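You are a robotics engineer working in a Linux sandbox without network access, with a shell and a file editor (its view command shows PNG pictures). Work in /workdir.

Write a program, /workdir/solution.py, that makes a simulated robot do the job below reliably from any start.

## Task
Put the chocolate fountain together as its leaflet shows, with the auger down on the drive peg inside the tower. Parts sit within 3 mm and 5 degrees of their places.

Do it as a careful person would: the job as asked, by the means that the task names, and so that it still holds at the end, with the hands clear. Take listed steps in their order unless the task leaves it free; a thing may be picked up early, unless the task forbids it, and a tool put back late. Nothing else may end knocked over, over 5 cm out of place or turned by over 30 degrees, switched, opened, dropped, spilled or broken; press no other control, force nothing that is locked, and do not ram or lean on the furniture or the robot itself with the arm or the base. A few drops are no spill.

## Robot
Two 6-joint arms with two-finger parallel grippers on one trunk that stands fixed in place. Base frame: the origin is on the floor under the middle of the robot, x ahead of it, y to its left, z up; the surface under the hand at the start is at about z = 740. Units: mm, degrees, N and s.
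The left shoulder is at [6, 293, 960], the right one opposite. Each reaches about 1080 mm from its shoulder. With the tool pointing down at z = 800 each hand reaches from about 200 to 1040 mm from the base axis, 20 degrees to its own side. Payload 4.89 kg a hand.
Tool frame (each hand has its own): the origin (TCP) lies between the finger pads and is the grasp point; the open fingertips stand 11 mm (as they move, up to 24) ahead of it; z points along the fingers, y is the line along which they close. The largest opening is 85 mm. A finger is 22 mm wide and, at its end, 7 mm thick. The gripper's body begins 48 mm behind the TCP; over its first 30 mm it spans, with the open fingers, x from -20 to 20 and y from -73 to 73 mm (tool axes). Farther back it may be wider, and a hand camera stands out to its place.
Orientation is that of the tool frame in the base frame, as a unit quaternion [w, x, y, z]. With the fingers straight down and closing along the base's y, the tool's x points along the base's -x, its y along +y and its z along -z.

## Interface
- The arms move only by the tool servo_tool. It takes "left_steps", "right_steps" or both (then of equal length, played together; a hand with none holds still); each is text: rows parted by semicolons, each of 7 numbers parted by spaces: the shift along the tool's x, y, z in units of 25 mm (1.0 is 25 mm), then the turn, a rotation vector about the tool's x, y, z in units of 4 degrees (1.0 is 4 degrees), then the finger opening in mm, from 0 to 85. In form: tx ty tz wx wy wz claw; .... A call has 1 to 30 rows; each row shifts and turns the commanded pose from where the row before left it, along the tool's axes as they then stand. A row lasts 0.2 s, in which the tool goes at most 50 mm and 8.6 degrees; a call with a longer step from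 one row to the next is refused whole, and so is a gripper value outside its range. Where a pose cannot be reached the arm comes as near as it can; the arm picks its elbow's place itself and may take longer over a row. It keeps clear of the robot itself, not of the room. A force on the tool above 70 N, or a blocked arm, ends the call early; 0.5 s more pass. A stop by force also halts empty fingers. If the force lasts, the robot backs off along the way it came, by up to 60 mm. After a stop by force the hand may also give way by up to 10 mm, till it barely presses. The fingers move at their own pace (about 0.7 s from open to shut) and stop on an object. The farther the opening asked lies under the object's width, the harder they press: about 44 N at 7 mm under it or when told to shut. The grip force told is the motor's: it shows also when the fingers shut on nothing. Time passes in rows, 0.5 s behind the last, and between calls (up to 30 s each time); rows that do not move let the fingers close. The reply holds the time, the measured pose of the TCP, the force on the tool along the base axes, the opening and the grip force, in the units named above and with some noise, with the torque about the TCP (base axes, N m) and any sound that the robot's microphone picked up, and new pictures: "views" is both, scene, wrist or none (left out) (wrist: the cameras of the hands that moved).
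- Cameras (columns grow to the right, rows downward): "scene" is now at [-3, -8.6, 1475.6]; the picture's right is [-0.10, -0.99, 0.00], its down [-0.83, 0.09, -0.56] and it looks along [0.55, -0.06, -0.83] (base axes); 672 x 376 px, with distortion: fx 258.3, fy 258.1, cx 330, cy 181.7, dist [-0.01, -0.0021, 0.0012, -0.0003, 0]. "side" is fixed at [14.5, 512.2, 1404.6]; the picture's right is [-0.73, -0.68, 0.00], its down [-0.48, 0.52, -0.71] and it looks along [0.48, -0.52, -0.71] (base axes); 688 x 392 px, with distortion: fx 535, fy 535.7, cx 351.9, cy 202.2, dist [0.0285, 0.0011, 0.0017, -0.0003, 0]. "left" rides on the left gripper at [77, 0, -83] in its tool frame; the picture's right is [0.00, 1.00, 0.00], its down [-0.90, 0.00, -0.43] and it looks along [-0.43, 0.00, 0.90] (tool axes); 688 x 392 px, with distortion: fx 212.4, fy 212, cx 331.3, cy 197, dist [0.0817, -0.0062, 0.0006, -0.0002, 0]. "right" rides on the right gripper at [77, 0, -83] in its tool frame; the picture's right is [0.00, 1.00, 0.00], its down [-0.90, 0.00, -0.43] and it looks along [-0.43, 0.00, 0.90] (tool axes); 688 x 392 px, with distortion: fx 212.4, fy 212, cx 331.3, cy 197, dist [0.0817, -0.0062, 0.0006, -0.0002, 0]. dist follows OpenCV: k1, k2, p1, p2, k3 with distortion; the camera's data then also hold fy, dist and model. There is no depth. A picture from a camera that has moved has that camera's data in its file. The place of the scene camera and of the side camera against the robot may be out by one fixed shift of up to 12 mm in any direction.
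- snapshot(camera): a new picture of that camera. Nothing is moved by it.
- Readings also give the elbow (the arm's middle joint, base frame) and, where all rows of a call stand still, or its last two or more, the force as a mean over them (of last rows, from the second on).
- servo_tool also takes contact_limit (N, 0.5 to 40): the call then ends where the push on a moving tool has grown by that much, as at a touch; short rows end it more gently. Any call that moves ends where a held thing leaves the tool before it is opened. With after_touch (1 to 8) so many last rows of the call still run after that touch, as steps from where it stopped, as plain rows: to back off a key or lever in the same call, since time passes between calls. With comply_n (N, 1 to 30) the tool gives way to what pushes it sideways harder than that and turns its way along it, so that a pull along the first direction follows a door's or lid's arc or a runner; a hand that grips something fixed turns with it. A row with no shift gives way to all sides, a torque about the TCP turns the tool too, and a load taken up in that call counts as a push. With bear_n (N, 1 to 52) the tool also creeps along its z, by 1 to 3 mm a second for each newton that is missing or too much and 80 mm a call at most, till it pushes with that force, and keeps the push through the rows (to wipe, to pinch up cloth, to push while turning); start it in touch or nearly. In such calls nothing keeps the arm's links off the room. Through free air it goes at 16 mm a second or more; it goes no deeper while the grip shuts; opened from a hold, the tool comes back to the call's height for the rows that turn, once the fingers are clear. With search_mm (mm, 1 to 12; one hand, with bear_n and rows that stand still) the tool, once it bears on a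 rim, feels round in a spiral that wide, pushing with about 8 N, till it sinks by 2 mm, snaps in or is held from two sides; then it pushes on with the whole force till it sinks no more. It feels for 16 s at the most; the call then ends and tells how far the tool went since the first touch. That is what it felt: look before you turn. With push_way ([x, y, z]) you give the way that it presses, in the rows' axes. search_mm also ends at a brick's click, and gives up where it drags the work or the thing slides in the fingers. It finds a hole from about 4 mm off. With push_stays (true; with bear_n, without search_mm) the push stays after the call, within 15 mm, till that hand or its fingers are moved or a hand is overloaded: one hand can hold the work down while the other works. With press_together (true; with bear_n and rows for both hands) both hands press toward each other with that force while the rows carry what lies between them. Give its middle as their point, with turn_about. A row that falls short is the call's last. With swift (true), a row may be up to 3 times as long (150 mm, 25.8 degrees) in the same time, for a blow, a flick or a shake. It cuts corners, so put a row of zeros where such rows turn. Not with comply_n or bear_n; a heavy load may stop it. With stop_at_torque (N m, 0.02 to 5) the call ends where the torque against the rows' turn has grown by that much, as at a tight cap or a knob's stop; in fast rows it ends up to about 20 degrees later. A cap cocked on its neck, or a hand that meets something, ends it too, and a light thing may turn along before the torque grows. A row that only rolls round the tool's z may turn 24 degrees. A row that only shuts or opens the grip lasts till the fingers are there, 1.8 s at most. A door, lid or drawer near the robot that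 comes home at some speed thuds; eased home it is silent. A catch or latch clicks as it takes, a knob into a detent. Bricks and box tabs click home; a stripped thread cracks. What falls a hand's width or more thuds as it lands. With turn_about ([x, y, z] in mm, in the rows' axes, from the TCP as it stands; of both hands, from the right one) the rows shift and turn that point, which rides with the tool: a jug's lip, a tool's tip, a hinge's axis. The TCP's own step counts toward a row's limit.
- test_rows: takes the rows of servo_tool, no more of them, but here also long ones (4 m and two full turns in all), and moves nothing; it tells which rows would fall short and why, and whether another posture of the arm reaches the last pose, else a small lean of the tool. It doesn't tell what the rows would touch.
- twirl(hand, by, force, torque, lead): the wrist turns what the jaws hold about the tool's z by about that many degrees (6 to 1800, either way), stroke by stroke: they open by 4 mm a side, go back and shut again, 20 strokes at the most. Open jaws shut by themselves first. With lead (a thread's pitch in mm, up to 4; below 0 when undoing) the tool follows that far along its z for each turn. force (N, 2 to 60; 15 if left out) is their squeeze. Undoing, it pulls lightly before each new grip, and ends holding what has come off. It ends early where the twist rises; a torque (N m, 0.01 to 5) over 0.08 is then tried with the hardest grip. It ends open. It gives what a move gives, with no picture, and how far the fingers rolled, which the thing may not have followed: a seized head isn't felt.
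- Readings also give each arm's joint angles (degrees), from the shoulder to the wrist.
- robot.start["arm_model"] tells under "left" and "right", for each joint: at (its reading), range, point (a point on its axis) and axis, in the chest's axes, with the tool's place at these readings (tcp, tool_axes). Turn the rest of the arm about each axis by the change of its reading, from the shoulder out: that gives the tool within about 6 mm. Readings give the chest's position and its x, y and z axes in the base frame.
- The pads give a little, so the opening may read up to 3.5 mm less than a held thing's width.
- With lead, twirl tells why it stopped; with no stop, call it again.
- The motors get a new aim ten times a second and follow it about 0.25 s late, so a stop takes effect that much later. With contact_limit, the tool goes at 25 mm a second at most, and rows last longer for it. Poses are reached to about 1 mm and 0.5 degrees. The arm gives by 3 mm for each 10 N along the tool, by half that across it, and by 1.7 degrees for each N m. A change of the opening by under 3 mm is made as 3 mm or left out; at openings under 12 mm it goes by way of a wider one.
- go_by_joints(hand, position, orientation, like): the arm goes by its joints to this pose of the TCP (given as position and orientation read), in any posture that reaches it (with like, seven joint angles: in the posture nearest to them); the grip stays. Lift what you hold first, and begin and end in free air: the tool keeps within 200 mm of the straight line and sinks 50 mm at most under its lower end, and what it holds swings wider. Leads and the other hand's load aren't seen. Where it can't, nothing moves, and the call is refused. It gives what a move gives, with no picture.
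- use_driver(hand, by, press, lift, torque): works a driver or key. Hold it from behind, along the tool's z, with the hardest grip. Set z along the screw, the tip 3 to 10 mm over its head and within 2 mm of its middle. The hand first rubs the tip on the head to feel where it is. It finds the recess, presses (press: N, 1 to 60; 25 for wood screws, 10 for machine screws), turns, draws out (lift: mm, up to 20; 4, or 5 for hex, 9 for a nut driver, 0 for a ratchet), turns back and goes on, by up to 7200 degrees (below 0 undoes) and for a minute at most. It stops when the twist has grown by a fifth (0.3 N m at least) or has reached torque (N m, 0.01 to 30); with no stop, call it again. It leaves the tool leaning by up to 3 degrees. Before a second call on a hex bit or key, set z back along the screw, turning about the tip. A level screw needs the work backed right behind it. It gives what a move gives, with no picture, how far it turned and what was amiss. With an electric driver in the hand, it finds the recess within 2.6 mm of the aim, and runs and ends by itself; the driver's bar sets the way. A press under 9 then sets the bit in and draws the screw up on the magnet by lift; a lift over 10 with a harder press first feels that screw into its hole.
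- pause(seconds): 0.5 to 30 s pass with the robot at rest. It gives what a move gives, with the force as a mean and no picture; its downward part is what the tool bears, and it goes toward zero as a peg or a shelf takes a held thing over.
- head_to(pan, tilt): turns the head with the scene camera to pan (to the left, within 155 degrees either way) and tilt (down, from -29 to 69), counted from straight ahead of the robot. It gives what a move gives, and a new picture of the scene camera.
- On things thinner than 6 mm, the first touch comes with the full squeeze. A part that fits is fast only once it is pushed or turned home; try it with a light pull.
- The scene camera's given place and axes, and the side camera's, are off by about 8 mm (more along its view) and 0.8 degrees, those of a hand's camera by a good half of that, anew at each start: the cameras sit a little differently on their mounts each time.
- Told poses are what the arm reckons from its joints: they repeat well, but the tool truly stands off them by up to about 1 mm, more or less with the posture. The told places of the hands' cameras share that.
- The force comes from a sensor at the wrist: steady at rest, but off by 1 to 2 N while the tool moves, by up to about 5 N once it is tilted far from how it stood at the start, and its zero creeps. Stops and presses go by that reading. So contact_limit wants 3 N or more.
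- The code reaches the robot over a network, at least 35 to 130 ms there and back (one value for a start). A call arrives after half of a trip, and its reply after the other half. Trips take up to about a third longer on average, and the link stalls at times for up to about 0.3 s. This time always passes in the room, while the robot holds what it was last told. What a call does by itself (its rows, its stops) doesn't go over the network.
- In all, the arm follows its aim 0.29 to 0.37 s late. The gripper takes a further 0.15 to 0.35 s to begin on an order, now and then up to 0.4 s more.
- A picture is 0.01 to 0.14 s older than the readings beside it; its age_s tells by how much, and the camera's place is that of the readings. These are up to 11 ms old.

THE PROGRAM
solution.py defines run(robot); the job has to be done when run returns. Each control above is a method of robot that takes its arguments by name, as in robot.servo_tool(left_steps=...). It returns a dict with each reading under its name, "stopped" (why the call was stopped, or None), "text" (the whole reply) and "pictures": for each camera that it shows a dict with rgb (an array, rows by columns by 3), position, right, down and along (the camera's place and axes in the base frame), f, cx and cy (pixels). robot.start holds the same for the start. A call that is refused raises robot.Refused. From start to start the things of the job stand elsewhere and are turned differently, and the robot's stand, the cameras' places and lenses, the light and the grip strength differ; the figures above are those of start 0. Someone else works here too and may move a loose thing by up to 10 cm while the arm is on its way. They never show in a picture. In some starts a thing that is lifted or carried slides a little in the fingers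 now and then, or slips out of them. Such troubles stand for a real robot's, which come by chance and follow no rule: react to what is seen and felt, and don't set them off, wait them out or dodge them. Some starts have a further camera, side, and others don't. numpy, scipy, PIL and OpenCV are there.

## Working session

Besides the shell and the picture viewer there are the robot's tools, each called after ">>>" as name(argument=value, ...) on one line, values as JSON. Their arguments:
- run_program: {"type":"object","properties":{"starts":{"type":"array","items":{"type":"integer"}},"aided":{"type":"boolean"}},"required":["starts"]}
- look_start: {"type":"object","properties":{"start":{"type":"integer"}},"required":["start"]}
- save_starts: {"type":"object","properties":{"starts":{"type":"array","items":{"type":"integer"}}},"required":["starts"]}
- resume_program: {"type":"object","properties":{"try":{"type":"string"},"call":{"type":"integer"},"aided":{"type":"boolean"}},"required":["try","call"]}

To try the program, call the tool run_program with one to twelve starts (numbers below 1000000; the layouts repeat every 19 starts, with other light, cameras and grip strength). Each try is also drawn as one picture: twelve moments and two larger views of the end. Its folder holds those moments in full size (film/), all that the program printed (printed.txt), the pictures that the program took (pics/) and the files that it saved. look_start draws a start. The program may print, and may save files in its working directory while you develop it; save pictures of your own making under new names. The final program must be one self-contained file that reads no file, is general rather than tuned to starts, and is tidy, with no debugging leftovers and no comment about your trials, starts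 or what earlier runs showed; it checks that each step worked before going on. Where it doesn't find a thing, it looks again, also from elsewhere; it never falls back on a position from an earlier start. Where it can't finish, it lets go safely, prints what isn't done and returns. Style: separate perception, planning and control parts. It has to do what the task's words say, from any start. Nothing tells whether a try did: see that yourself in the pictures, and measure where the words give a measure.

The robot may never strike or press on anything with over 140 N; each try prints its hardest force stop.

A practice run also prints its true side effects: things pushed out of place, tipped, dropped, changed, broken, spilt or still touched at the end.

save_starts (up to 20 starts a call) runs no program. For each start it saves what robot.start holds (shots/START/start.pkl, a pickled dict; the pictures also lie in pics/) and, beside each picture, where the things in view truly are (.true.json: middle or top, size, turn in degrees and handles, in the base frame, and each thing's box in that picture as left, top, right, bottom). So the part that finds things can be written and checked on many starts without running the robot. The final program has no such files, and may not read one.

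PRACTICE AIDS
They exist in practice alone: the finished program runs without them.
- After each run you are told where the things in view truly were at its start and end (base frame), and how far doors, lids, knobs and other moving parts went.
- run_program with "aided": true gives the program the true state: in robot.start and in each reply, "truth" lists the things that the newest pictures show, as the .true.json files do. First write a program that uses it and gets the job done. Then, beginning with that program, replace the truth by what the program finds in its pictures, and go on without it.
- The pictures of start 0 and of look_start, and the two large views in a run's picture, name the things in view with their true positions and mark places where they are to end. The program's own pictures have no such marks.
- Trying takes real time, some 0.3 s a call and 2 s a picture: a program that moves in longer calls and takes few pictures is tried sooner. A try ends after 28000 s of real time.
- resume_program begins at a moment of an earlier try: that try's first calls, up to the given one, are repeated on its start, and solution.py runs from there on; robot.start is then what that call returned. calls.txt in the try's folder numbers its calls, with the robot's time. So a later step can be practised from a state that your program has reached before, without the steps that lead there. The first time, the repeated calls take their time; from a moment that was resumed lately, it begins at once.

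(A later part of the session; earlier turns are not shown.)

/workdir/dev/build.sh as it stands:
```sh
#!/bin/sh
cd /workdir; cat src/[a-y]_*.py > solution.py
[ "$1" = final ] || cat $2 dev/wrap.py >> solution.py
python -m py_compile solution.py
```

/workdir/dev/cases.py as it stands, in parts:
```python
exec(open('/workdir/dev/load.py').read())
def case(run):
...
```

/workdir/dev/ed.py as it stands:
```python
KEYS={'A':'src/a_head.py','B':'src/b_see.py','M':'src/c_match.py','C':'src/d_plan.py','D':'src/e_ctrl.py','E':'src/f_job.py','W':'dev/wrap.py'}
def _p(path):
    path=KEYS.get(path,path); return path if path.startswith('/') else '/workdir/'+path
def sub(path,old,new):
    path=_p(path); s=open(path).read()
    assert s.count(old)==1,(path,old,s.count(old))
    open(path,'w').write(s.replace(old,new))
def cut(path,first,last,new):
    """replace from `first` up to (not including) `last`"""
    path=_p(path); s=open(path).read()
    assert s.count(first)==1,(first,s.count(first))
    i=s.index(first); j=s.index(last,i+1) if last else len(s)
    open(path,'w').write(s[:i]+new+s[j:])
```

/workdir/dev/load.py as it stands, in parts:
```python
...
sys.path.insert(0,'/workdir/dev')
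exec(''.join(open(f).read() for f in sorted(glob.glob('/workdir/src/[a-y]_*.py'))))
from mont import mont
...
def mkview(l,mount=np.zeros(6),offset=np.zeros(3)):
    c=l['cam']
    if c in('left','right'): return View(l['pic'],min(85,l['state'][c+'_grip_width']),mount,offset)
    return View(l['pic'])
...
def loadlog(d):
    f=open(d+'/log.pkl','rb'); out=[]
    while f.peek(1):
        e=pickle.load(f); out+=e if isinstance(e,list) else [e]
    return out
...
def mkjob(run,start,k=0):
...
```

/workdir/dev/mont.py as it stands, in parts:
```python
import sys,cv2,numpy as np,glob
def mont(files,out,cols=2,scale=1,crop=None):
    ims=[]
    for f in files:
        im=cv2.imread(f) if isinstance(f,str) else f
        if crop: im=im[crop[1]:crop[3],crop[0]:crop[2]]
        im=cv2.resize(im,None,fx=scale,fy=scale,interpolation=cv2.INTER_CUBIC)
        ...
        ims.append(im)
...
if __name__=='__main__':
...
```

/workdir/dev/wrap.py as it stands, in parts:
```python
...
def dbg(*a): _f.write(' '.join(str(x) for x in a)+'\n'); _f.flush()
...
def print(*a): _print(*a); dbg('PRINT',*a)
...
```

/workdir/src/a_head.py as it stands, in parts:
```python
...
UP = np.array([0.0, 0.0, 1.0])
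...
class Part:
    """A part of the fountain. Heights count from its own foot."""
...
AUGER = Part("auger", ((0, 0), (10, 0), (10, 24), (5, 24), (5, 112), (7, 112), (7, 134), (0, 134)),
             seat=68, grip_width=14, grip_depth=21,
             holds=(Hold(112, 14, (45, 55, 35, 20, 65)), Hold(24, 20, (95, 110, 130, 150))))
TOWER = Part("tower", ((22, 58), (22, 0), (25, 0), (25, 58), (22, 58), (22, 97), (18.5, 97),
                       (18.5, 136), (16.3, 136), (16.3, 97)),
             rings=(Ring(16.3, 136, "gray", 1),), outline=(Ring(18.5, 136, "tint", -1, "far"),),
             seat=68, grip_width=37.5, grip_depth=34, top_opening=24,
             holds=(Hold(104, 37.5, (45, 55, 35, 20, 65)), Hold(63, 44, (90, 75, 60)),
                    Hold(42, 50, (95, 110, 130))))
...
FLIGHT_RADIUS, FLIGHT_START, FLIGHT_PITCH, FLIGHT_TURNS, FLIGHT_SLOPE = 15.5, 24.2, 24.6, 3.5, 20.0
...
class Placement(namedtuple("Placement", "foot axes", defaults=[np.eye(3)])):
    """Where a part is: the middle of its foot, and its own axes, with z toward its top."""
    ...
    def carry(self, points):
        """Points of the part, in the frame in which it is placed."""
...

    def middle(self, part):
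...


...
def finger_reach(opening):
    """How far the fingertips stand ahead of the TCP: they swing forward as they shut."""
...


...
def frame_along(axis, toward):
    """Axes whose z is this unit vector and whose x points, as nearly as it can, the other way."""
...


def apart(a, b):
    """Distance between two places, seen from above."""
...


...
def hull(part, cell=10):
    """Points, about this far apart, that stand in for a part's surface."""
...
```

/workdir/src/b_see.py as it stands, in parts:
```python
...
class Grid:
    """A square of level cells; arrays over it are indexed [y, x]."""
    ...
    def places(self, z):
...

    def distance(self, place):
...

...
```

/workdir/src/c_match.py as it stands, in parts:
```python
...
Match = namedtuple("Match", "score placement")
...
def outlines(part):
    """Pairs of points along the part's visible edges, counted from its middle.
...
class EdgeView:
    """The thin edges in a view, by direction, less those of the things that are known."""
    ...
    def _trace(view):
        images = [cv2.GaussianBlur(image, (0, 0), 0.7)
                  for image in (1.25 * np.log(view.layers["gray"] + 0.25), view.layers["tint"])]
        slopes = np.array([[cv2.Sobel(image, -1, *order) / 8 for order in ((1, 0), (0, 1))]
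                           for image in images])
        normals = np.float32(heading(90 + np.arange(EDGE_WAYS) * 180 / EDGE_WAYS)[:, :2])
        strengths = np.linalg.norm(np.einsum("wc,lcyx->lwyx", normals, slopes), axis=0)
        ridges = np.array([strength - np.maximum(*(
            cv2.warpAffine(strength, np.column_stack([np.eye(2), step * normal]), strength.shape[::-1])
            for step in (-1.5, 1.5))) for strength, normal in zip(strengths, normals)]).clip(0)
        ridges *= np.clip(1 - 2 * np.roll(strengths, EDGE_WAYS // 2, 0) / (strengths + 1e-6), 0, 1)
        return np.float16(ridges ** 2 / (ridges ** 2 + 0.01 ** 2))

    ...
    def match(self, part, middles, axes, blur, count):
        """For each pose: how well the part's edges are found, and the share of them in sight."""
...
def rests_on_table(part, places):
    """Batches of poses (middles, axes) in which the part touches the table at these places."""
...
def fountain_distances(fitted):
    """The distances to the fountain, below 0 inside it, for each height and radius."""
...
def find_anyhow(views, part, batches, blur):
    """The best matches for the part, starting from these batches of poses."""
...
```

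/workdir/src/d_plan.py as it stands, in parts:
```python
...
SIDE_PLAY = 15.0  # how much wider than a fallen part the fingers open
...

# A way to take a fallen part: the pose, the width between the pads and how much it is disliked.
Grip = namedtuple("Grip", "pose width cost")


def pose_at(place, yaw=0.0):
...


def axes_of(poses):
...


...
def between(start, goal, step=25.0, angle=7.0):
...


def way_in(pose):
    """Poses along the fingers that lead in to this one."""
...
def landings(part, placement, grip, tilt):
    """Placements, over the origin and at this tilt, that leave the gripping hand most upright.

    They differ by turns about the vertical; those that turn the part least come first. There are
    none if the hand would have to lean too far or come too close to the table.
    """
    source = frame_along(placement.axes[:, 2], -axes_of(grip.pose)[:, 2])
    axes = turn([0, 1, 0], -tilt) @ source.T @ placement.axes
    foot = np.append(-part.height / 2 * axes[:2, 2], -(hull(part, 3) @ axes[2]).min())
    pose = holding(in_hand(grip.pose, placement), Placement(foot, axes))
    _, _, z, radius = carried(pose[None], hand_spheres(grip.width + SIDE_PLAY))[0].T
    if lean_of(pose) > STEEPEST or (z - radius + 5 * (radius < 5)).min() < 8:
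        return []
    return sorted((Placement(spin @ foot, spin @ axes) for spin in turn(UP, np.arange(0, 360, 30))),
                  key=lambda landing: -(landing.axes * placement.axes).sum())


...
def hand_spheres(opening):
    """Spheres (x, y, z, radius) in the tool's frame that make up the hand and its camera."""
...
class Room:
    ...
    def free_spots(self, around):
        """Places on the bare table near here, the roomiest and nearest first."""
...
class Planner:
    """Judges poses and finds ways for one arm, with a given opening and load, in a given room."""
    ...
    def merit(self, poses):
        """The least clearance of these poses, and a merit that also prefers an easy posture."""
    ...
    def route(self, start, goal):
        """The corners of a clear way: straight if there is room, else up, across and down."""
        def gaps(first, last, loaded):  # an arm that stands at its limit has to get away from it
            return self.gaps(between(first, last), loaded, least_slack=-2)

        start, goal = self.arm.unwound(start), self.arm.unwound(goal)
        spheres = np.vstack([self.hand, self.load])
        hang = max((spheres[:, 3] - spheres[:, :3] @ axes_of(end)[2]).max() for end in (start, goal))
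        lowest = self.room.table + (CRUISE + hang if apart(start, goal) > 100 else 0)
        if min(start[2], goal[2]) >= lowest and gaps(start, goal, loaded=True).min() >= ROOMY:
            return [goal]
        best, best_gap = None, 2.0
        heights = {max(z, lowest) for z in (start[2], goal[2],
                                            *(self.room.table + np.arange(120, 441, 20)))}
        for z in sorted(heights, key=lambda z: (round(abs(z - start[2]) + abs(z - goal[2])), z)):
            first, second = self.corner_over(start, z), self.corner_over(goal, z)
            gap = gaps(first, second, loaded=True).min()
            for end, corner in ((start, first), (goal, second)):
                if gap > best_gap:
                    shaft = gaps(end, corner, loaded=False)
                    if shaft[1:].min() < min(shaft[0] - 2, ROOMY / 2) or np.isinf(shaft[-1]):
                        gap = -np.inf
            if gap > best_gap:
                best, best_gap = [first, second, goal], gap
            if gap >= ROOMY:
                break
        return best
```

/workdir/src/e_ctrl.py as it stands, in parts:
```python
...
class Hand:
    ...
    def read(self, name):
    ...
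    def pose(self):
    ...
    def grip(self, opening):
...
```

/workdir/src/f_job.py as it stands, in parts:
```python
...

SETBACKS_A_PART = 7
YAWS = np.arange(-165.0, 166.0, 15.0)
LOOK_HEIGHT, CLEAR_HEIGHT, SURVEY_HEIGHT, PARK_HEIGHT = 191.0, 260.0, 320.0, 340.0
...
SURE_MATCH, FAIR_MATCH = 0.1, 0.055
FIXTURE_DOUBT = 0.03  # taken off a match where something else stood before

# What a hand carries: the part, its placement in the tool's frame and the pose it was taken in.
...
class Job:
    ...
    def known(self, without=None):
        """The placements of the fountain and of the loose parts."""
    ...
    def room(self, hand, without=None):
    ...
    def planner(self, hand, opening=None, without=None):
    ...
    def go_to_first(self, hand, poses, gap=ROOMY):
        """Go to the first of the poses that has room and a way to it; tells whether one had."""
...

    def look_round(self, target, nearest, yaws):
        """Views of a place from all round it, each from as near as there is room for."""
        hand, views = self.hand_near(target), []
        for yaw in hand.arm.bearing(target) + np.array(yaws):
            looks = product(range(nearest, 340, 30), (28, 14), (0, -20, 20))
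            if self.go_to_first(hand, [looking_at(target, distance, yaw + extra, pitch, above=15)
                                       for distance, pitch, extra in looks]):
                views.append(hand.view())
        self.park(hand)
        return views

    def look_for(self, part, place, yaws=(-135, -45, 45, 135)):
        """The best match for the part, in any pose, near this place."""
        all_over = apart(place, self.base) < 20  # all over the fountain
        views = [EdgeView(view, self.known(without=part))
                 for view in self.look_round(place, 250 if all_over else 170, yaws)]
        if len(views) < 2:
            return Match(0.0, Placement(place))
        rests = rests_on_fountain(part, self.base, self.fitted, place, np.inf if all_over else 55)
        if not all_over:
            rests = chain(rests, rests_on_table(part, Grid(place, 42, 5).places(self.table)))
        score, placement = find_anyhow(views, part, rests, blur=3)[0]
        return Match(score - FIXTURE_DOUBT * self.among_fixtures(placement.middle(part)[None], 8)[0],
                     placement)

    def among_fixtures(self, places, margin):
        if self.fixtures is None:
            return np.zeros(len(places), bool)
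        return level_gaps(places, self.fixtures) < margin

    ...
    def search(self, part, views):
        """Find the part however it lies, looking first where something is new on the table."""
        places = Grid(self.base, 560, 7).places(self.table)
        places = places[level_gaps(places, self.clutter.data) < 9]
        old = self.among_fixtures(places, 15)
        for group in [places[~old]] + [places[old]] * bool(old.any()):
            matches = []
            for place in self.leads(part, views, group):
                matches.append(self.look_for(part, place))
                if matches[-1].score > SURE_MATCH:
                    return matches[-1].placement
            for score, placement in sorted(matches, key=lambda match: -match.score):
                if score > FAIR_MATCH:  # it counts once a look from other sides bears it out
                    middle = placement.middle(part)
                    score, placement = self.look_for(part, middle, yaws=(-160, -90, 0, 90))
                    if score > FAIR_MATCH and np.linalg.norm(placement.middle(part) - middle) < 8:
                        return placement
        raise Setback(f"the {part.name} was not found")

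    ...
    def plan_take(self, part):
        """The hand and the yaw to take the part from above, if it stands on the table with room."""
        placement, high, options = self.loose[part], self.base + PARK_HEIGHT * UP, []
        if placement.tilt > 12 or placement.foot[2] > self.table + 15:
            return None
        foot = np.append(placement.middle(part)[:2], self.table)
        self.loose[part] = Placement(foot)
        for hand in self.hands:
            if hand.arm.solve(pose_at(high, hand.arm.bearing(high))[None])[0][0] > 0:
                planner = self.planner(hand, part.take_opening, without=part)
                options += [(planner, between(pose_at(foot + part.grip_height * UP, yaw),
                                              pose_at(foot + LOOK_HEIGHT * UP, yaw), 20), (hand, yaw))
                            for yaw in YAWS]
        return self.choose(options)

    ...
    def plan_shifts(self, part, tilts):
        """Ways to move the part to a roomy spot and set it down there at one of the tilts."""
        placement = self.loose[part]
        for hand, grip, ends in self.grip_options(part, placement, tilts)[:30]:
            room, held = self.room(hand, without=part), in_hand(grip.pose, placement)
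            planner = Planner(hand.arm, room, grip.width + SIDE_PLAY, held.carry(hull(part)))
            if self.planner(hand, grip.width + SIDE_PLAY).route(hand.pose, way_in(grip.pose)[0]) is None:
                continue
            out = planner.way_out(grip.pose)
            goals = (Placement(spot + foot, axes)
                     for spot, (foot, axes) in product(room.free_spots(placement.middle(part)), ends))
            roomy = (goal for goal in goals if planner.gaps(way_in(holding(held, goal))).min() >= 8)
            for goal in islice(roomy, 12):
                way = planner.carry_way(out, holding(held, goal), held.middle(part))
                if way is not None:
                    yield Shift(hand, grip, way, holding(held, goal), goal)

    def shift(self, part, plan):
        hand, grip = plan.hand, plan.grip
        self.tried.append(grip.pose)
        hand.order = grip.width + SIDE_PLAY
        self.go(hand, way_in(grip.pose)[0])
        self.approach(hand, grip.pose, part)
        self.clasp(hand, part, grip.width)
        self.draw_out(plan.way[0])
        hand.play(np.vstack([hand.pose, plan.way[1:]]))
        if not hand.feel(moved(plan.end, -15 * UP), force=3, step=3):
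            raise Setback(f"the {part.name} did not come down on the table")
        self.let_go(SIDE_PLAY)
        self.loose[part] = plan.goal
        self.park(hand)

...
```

View /tmp/v.png

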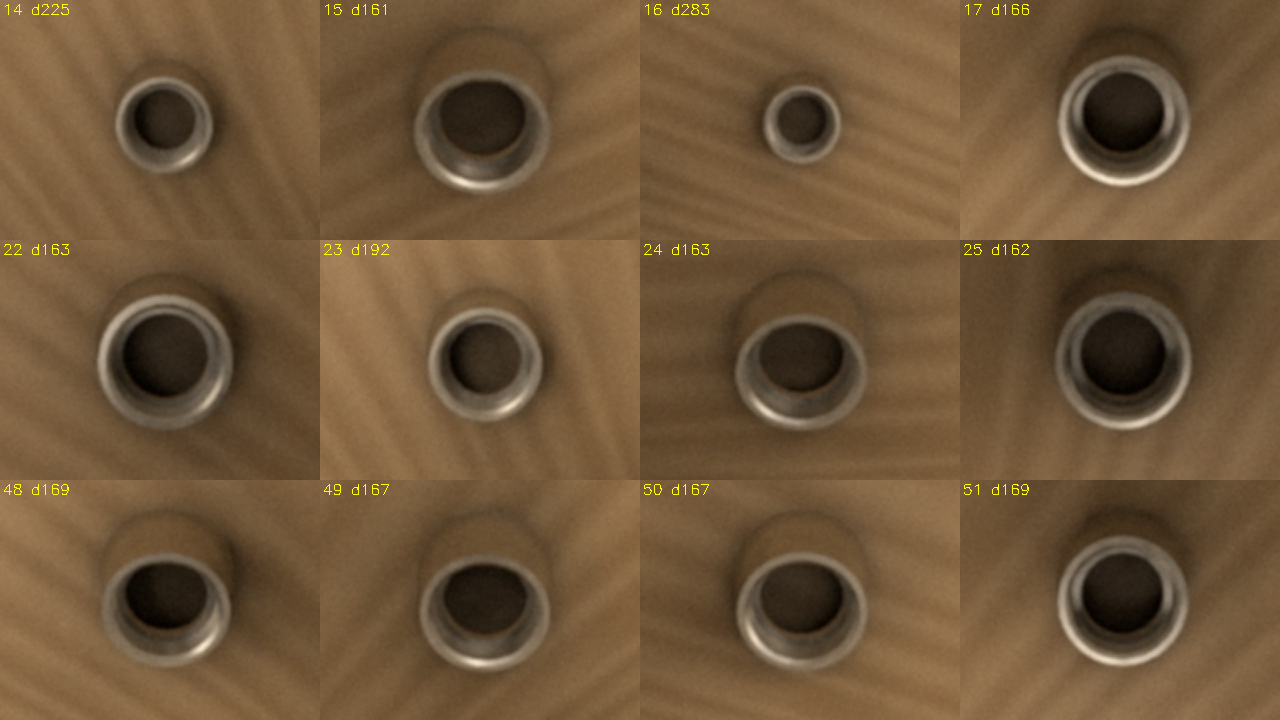

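```bash
cd /workdir && cat > /tmp/e.py <<'E'
exec(open('/workdir/dev/ed.py').read())
cut('E','''        score, placement = find_anyhow(views, part, rests, blur=3)[0]
''','''    def among_fixtures''','''        return max((Match(score - self.doubt(part, placement), placement)
                    for score, placement in find_anyhow(views, part, rests, blur=3)),
                   key=lambda match: match.score)

    def doubt(self, part, placement):
        """What a match loses for sinking into the table, or lying where something else stood."""
        sunk = self.table - placement.carry(hull(part))[:, 2].min()
        return 0.002 * max(sunk - 3, 0) + 0.03 * self.among_fixtures(placement.middle(part)[None], 8)[0]

''')
sub('E','FIXTURE_DOUBT = 0.03  # taken off a match where something else stood before\n','')
sub('E','np.linalg.norm(placement.middle(part) - middle) < 8:','apart(placement.middle(part), middle) < 8:')
E
python /tmp/e.py; cat > /tmp/s.py <<'E'
import glob,re,numpy as np
for f in sorted(glob.glob('/workdir/runs/0*/dbg.txt')):
    if int(f.split('/')[-2][:3])<13: continue
    L=open(f).read().split('\n'); w=None
    for i,l in enumerate(L):
        m=re.search(r'clasp/grip . +\[(.*?)\] w (\S+)',l)
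        if m: w=float(m[2])
        if 'slipped' in l or 'caught' in l:
            m=re.search(r' t \S+ (\S+) .*?\[(.*?)\] w (\S+) F \[(.*?)\]',L[i-1])
            if not m: continue
            p=np.array(eval(m[2])); name='auger' if w<30 else 'tower' if w<41 else 'small' if w<48 else 'large' if w<53.2 else 'crown'
            q=None
            for k in L[i+1:]:
                if k.startswith('STATE'):
                    mm=re.search(r"'%s[^']*': \((?:array\()?\[(.*?)\]\)?, (\d+)"%name,k)
                    if mm: q=(np.array(eval(mm[1])),mm[2])
                    break
            print(f.split('/')[-2],name,w,m[1].split('/')[-2],'z%.0f'%(p[2]-740),'F',m[4],q and ('d=%.0f'%np.hypot(*(q[0]-p)[:2]),q[1]), L[i-1].split('): ')[-1][:28] if '): ' in L[i-1] else '')
E
python /tmp/s.py | sort -k2,2 -s
```

```text
013_start104 auger 13.6 go z303 F 0.1, 0.3, 0.4 None the held thing left the tool
013_start110 auger 26.8 shift z145 F -0.5, 0.2, 0.0 None the held thing left the tool
016_start3 auger 13.6 go z283 F 0.2, 0.0, 0.1 None the held thing left the tool
017_start4 auger 13.6 go z292 F -0.4, -0.1, -0.2 ('d=2', '1') the held thing left the tool
018_start16 auger 14.1 go z235 F -0.1, -0.1, -0.9 ('d=1', '0') the held thing left the tool
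018_start16 auger 14.1 go z291 F -0.4, -0.3, -0.5 None the held thing left the tool
018_start8 auger 14.1 go z286 F 0.3, -0.4, -0.1 ('d=84', '84') the held thing left the tool
025_start12 auger 13.7 _bring z264 F -0.4, -0.1, -0.3 ('d=2', '0') the held thing left the tool
026_start205 auger 14.0 w z236 F -2.8, -0.8, -2.3 ('d=15', '90') the held thing left the tool
026_start205 auger 14.0 draw_out z61 F -1.2, -0.3, -1.7 ('d=64', '91') the held thing left the tool
026_start205 auger 13.5 draw_out z172 F -0.5, 0.4, -0.5 ('d=0', '0') the held thing left the tool
016_start0 crown 54.5 _bring z133 F -0.1, 0.3, -0.3 None the held thing left the tool
017_start13 crown 53.5 go z62 F -0.8, 0.5, -0.5 ('d=19', '1') the held thing left the tool
018_start17 crown 55.2 go z259 F 0.3, 0.4, 0.8 ('d=106', '82') the held thing left the tool
026_start205 crown 55.1 draw_out z46 F 0.3, 0.8, 1.1 ('d=14', '0') the force on the tool passed
026_start207 crown 53.5 go z255 F -0.1, -0.1, -0.1 None the held thing left the tool
027_start207 crown 55.7 go z260 F 0.0, -0.5, -0.1 ('d=113', '1') the held thing left the tool
013_start105 large 52.5 go z265 F -0.2, -0.1, 0.3 None the held thing left the tool
017_start13 large 51.5 go z166 F -0.1, 0.7, 0.0 ('d=8', '1') the held thing left the tool
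017_start4 large 52.1 go z254 F -1.0, -0.1, 0.4 ('d=3', '1') the held thing left the tool
018_start8 large 51.7 w z223 F 0.9, -1.0, 1.4 ('d=51', '112') the held thing left the tool
018_start8 large 52.1 go z151 F -0.7, -0.2, 0.1 ('d=5', '0') the held thing left the tool
018_start9 large 52.0 draw_out z76 F -0.8, 0.6, 0.6 ('d=1', '1') the held thing left the tool
026_start201 large 52.4 draw_out z83 F 0.0, 0.4, 0.1 ('d=1', '0') the held thing left the tool
026_start201 large 52.1 go z204 F 0.1, 0.4, 0.9 ('d=1', '0') the held thing left the tool
026_start201 large 51.7 go z279 F 0.7, 0.0, 0.6 ('d=39', '1') the held thing left the tool
026_start201 large 51.1 draw_out z81 F 0.1, 0.7, 0.4 ('d=1', '0') the held thing left the tool
026_start202 large 51.6 draw_out z78 F 0.3, -0.3, -0.3 ('d=3', '0') the held thing left the tool
013_start108 small 46.3 go z122 F -1.3, -0.2, -0.4 None the held thing left the tool
013_start108 small 46.0 go z177 F -0.9, 0.4, -0.9 None the held thing left the tool
013_start110 small 45.5 go z257 F -0.5, 0.4, -0.6 None the held thing left the tool
013_start110 small 45.5 go z277 F -1.4, 0.2, 0.0 None the held thing left the tool
013_start110 small 45.5 go z280 F -1.4, 0.0, -0.4 None the held thing left the tool
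017_start13 small 46.5 go z200 F -0.3, 0.2, -0.1 ('d=18', '1') the held thing left the tool
017_start13 small 46.5 draw_out z78 F -0.4, 0.4, -0.7 ('d=3', '1') the held thing left the tool
018_start17 small 46.3 go z194 F -0.2, -0.3, -0.4 ('d=10', '1') the held thing left the tool
018_start17 small 46.1 go z144 F 0.1, 0.5, 0.4 ('d=1', '1') the held thing left the tool
018_start8 small 46.4 _bring z230 F 1.0, 0.0, -0.3 ('d=4', '1') the held thing left the tool
026_start203 small 46.4 draw_out z78 F -0.4, -0.9, -0.3 ('d=2', '0') the held thing left the tool
014_start0 tower 37.6 _bring z237 F 0.1, 0.1, -0.4 None the held thing left the tool
016_start0 tower 37.6 go z296 F -0.3, 0.8, -0.2 None the held thing left the tool
016_start0 tower 37.2 go z273 F 0.1, 0.5, -0.5 None the held thing left the tool
016_start3 tower 37.5 go z231 F 0.1, 0.0, -0.2 None the held thing left the tool
018_start0 tower 37.6 go z359 F 0.0, -0.1, 0.4 None the held thing left the tool
018_start9 tower 37.6 go z357 F -0.5, 0.0, -0.7 ('d=414', '91') the held thing left the tool
025_start0 tower 37.6 draw_out z163 F -0.5, 1.0, 1.8 None the held thing left the tool
```

```bash
cd /workdir && sed -i 's/^SETBACKS_A_PART = 7/SETBACKS_A_PART = 12/' src/f_job.py && dev/build.sh final && awk 'length>100{print FILENAME":"FNR": "$0}' src/*.py | sed 's/^src\///' ; python -m pyflakes solution.py 2>&1 | head; python - <<'E'
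import ast,re
s=open('/workdir/solution.py').read(); t=ast.parse(s)
names=set()
for n in ast.walk(t):
    if isinstance(n,(ast.FunctionDef,ast.ClassDef)): names.add(n.name)
for n in t.body:
    if isinstance(n,ast.Assign):
        for x in ast.walk(n.targets[0]):
            if isinstance(x,ast.Name): names.add(x.id)
    if isinstance(n,(ast.Import,ast.ImportFrom)):
        names|={a.asname or a.name for a in n.names}
print([n for n in names if len(re.findall(r'\b'+n+r'\b',s))<2])
E
```

```text
a_head.py:109: CROWN = Part("crown", ((28, 28), (22, 15), (22, 0), (19, 0), (19, 11), (16, 11), (16, 14), (28, 28)),
b_see.py:337:         allowed = (grid.x > front) & (grid.y > wall + 10) & (grid.distance(base) > 76 + part.radius / 2)
c_match.py:23:     """Points on the edges that a part shows to a camera placed in its frame, with their tangents."""
c_match.py:46:     They are indexed by the camera's angle from the part's axis and round it, in steps of 10 degrees.
c_match.py:92:             cv2.warpAffine(strength, np.column_stack([np.eye(2), step * normal]), strength.shape[::-1])
c_match.py:117:         points = (outlines(part)[polar, around, :2 * count] @ (self.to_picture @ axes).swapaxes(1, 2)
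c_match.py:140:         shifts += spins[..., 2:] * axes[:, None, :, 2] * FLIGHT_PITCH / (2 * np.pi)  # as a screw goes
c_match.py:175:     return np.float32(ndimage.distance_transform_edt(1 - solid) - ndimage.distance_transform_edt(solid))
d_plan.py:90:             yield fingertips + shallow * back, -back, np.array([0, 1, 0]), hold.width, rank + 2 * shallow
d_plan.py:150:     """Poses from one pose to another that take a point of the tool's frame along a straight line."""
d_plan.py:203:         return np.degrees(np.arctan2(y, x) - np.arcsin(np.clip(self.offset / np.hypot(x, y), -1, 1)))
d_plan.py:227:         elbow = self.root + self.upper * (np.cos(rise)[:, None] * ahead + np.sin(rise)[:, None] * UP)
d_plan.py:259:         """For each row of spheres: their least gap to the things in the room, counted up to 40 mm."""
d_plan.py:322:         """Whether this way, with the load, gets into the clear and nowhere tighter than it began."""
d_plan.py:352:         hang = max((spheres[:, 3] - spheres[:, :3] @ axes_of(end)[2]).max() for end in (start, goal))
f_job.py:124:             if self.go_to_first(hand, [pose_at(place + step * inward) for step in range(0, 200, 20)]):
f_job.py:237:         return 0.002 * max(sunk - 3, 0) + 0.03 * self.among_fixtures(placement.middle(part)[None], 8)[0]
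f_job.py:277:         """Of (planner, poses, result) options, the result of the one with the most merit, if any."""
f_job.py:296:                                               pose_at(foot + LOOK_HEIGHT * UP, yaw), 20), (hand, yaw))
f_job.py:356:             ends = next(filter(None, (landings(part, placement, grip, tilt) for tilt in tilts)), None)
f_job.py:363:                 gap, merit = Planner(hand.arm, room, grip.width + SIDE_PLAY).merit(way_in(grip.pose))
f_job.py:374:             if self.planner(hand, grip.width + SIDE_PLAY).route(hand.pose, way_in(grip.pose)[0]) is None:
f_job.py:378:                      for spot, (foot, axes) in product(room.free_spots(placement.middle(part)), ends))
f_job.py:463:         on_top = pose_at(self.base + (part.seat + part.height + finger_reach(part.top_opening)) * UP,
python3.13: No module named pyflakes
[]
```

```bash
cd /workdir && cat > /tmp/e.py <<'E'
exec(open('/workdir/dev/ed.py').read())
sub('A','''CROWN = Part("crown", ((28, 28), (22, 15), (22, 0), (19, 0), (19, 11), (16, 11), (16, 14), (28, 28)),
''','''CROWN = Part("crown", ((28, 28), (22, 15), (22, 0), (19, 0), (19, 11), (16, 11), (16, 14),
                       (28, 28)),
''')
sub('B','''        allowed = (grid.x > front) & (grid.y > wall + 10) & (grid.distance(base) > 76 + part.radius / 2)
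''','''        allowed = (grid.x > front) & (grid.y > wall + 10)
        allowed &= grid.distance(base) > 76 + part.radius / 2
''')
sub('M','"""Points on the edges that a part shows to a camera placed in its frame, with their tangents."""','"""Points, with tangents, on the edges that a part shows to a camera placed in its frame."""')
sub('M',"They are indexed by the camera's angle from the part's axis and round it, in steps of 10 degrees.","They are indexed by the camera's angle from the part's axis and round it, in tens of degrees.")
cut('M','''        ridges = np.array([strength - np.maximum(*(
''','''        ridges *= np.clip(''','''
        def flanks(strength, normal):
            return np.maximum(*(cv2.warpAffine(strength, np.column_stack([np.eye(2), step]),
                                               strength.shape[::-1])
                                for step in (-1.5 * normal, 1.5 * normal)))

        ridges = (strengths - np.array(list(map(flanks, strengths, normals)))).clip(0)
''')
sub('M','''        points = (outlines(part)[polar, around, :2 * count] @ (self.to_picture @ axes).swapaxes(1, 2)
                  + (sights @ self.to_picture.T)[:, None])
''','''        points = outlines(part)[polar, around, :2 * count] @ (self.to_picture @ axes).swapaxes(1, 2)
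        points += (sights @ self.to_picture.T)[:, None]
''')
sub('M','''        shifts += spins[..., 2:] * axes[:, None, :, 2] * FLIGHT_PITCH / (2 * np.pi)  # as a screw goes
''','''        shifts += spins[..., 2:] * axes[:, None, :, 2] * FLIGHT_PITCH / (2 * np.pi)  # like a screw
''')
sub('M','''    return np.float32(ndimage.distance_transform_edt(1 - solid) - ndimage.distance_transform_edt(solid))
''','''    outside, inside = (ndimage.distance_transform_edt(cells) for cells in (1 - solid, solid))
    return np.float32(outside - inside)
''')
sub('C','''            yield fingertips + shallow * back, -back, np.array([0, 1, 0]), hold.width, rank + 2 * shallow
''','''            yield (fingertips + shallow * back, -back, np.array([0, 1, 0]), hold.width,
                   rank + 2 * shallow)
''')
sub('C','"""Poses from one pose to another that take a point of the tool\'s frame along a straight line."""','"""Poses from start to goal that take a point of the tool\'s frame along a straight line."""')
sub('C','''        return np.degrees(np.arctan2(y, x) - np.arcsin(np.clip(self.offset / np.hypot(x, y), -1, 1)))
''','''        aside = np.arcsin(np.clip(self.offset / np.hypot(x, y), -1, 1))
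        return np.degrees(np.arctan2(y, x) - aside)
''')
sub('C','''        elbow = self.root + self.upper * (np.cos(rise)[:, None] * ahead + np.sin(rise)[:, None] * UP)
''','''        elbow = self.root + self.upper * (np.cos(rise) * ahead.T + np.outer(UP, np.sin(rise))).T
''')
sub('C','"""For each row of spheres: their least gap to the things in the room, counted up to 40 mm."""','"""For each row of spheres: their least gap to the things in the room, up to 40 mm."""')
sub('C','"""Whether this way, with the load, gets into the clear and nowhere tighter than it began."""','"""Whether this way takes the load into the clear, and is nowhere tighter than at first."""')
sub('C','''        spheres = np.vstack([self.hand, self.load])
        hang = max((spheres[:, 3] - spheres[:, :3] @ axes_of(end)[2]).max() for end in (start, goal))
''','''        centres, radii = np.hsplit(np.vstack([self.hand, self.load]), [3])
        hang = (radii - centres @ axes_of(np.array([start, goal]))[:, 2].T).max()
''')
sub('E','''            if self.go_to_first(hand, [pose_at(place + step * inward) for step in range(0, 200, 20)]):
''','''            if self.go_to_first(hand, [pose_at(place + 20 * step * inward) for step in range(10)]):
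''')
sub('E','''        return 0.002 * max(sunk - 3, 0) + 0.03 * self.among_fixtures(placement.middle(part)[None], 8)[0]
''','''        occupied = self.among_fixtures(placement.middle(part)[None], 8)[0]
        return 0.002 * max(sunk - 3, 0) + 0.03 * occupied
''')
sub('E','"""Of (planner, poses, result) options, the result of the one with the most merit, if any."""','"""Of (planner, poses, result) options, the result with the most merit, if one has room."""')
sub('E','''                options += [(planner, between(pose_at(foot + part.grip_height * UP, yaw),
                                              pose_at(foot + LOOK_HEIGHT * UP, yaw), 20), (hand, yaw))
                            for yaw in YAWS]
''','''                for yaw in YAWS:
                    ends = (pose_at(foot + z * UP, yaw) for z in (part.grip_height, LOOK_HEIGHT))
                    options.append((planner, between(*ends, 20), (hand, yaw)))
''')
sub('E','''            ends = next(filter(None, (landings(part, placement, grip, tilt) for tilt in tilts)), None)
            if ends is None:
''','''            ends = next(filter(None, (landings(part, placement, grip, tilt) for tilt in tilts)), [])
            if not ends:
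''')
sub('E','''                gap, merit = Planner(hand.arm, room, grip.width + SIDE_PLAY).merit(way_in(grip.pose))
''','''                gap, merit = Planner(hand.arm, room, grip.opening).merit(way_in(grip.pose))
''')
sub('E','''            planner = Planner(hand.arm, room, grip.width + SIDE_PLAY, held.carry(hull(part)))
            if self.planner(hand, grip.width + SIDE_PLAY).route(hand.pose, way_in(grip.pose)[0]) is None:
''','''            planner = Planner(hand.arm, room, grip.opening, held.carry(hull(part)))
            if self.planner(hand, grip.opening).route(hand.pose, way_in(grip.pose)[0]) is None:
''')
sub('E','''            goals = (Placement(spot + foot, axes)
                     for spot, (foot, axes) in product(room.free_spots(placement.middle(part)), ends))
''','''            spots = room.free_spots(placement.middle(part))
            goals = (Placement(spot + foot, axes) for spot, (foot, axes) in product(spots, ends))
''')
sub('E','hand.order = grip.width + SIDE_PLAY','hand.order = grip.opening')
sub('C','hand_spheres(grip.width + SIDE_PLAY)','hand_spheres(grip.opening)')
sub('C','''
# A way to take a fallen part: the pose, the width between the pads and how much it is disliked.
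Grip = namedtuple("Grip", "pose width cost")
''','''

class Grip(namedtuple("Grip", "pose width cost")):
    """A way to take a fallen part: the pose, the width between the pads and how poor it is."""

    @property
    def opening(self):
        return self.width + SIDE_PLAY
''')
sub('E','''        on_top = pose_at(self.base + (part.seat + part.height + finger_reach(part.top_opening)) * UP,
                         hand.pose[3])
''','''        height = part.seat + part.height + finger_reach(part.top_opening)
        on_top = pose_at(self.base + height * UP, hand.pose[3])
''')
E
cp -r src /tmp/src_before; python /tmp/e.py; dev/build.sh; awk 'length>100{print FILENAME":"FNR": "$0}' src/*.py; cat > /tmp/t.py <<'E'
import sys
src=open('/workdir/dev/load.py').read()
if len(sys.argv)>1: src=src.replace('/workdir/src/','/tmp/src_before/')
exec(src)
j=mkjob('025_start14',14,1); log=loadlog('/workdir/runs/025_start14')
j.loose[AUGER]=Placement(np.array([735.,158,755]),frame_along(np.array([0.2,-0.98,0]),UP))
p=next(j.plan_shifts(AUGER,(0,))); print(p.grip.pose,p.end,j.plan_take(TOWER)[1],j.planner(j.hands[0]).route(j.hands[0].pose,way_in(p.grip.pose)[0]))
views=[EdgeView(mkview(l,j.hands[l['cam']=='right'].mount),j.known(AUGER)) for l in log[:52] if 'look_round' in l['tag']][-4:]
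m=find_anyhow(views,AUGER,rests_on_table(AUGER,Grid((750,90),42,5).places(740)),3)[0]; print(m.score,m.placement.middle(AUGER), fountain_distances([AUGER]).sum())
E
export OMP_NUM_THREADS=1; python /tmp/t.py; python /tmp/t.py old
```

```text
Traceback (most recent call last):
  File "/tmp/t.py", line 7, in <module>
    p=next(j.plan_shifts(AUGER,(0,))); print(p.grip.pose,p.end,j.plan_take(TOWER)[1],j.planner(j.hands[0]).route(j.hands[0].pose,way_in(p.grip.pose)[0]))
StopIteration
Traceback (most recent call last):
  File "/tmp/t.py", line 7, in <module>
    p=next(j.plan_shifts(AUGER,(0,))); print(p.grip.pose,p.end,j.plan_take(TOWER)[1],j.planner(j.hands[0]).route(j.hands[0].pose,way_in(p.grip.pose)[0]))
StopIteration
```

```bash
cd /workdir && sed -i "s/^j=mkjob('025_start14',14,1)/j=mkjob('025_start14',14,2)/; /^j.loose\[AUGER\]/d" /tmp/t.py; export OMP_NUM_THREADS=1; python /tmp/t.py; python /tmp/t.py old
```

```text
[735.4  158.63 771.3  -78.9  -32.22  -6.32] [ 742.6   282.57  875.17 -120.01   47.63  -27.51] 15.0 [array([520.8 , 490.1 , 912.23,  -0.34,   0.11,  -0.11]), array([729.14, 190.56, 912.23, -78.9 , -32.22,  -6.32]), array([729.14, 190.56, 821.71, -78.9 , -32.22,  -6.32])]
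0.14623978963265052 [748.46  92.55 756.99] 2.4766868e+07
[735.4  158.63 771.3  -78.9  -32.22  -6.32] [ 742.6   282.57  875.17 -120.01   47.63  -27.51] 15.0 [array([520.8 , 490.1 , 912.23,  -0.34,   0.11,  -0.11]), array([729.14, 190.56, 912.23, -78.9 , -32.22,  -6.32]), array([729.14, 190.56, 821.71, -78.9 , -32.22,  -6.32])]
0.14623978963265052 [748.46  92.55 756.99] 2.4766868e+07
```

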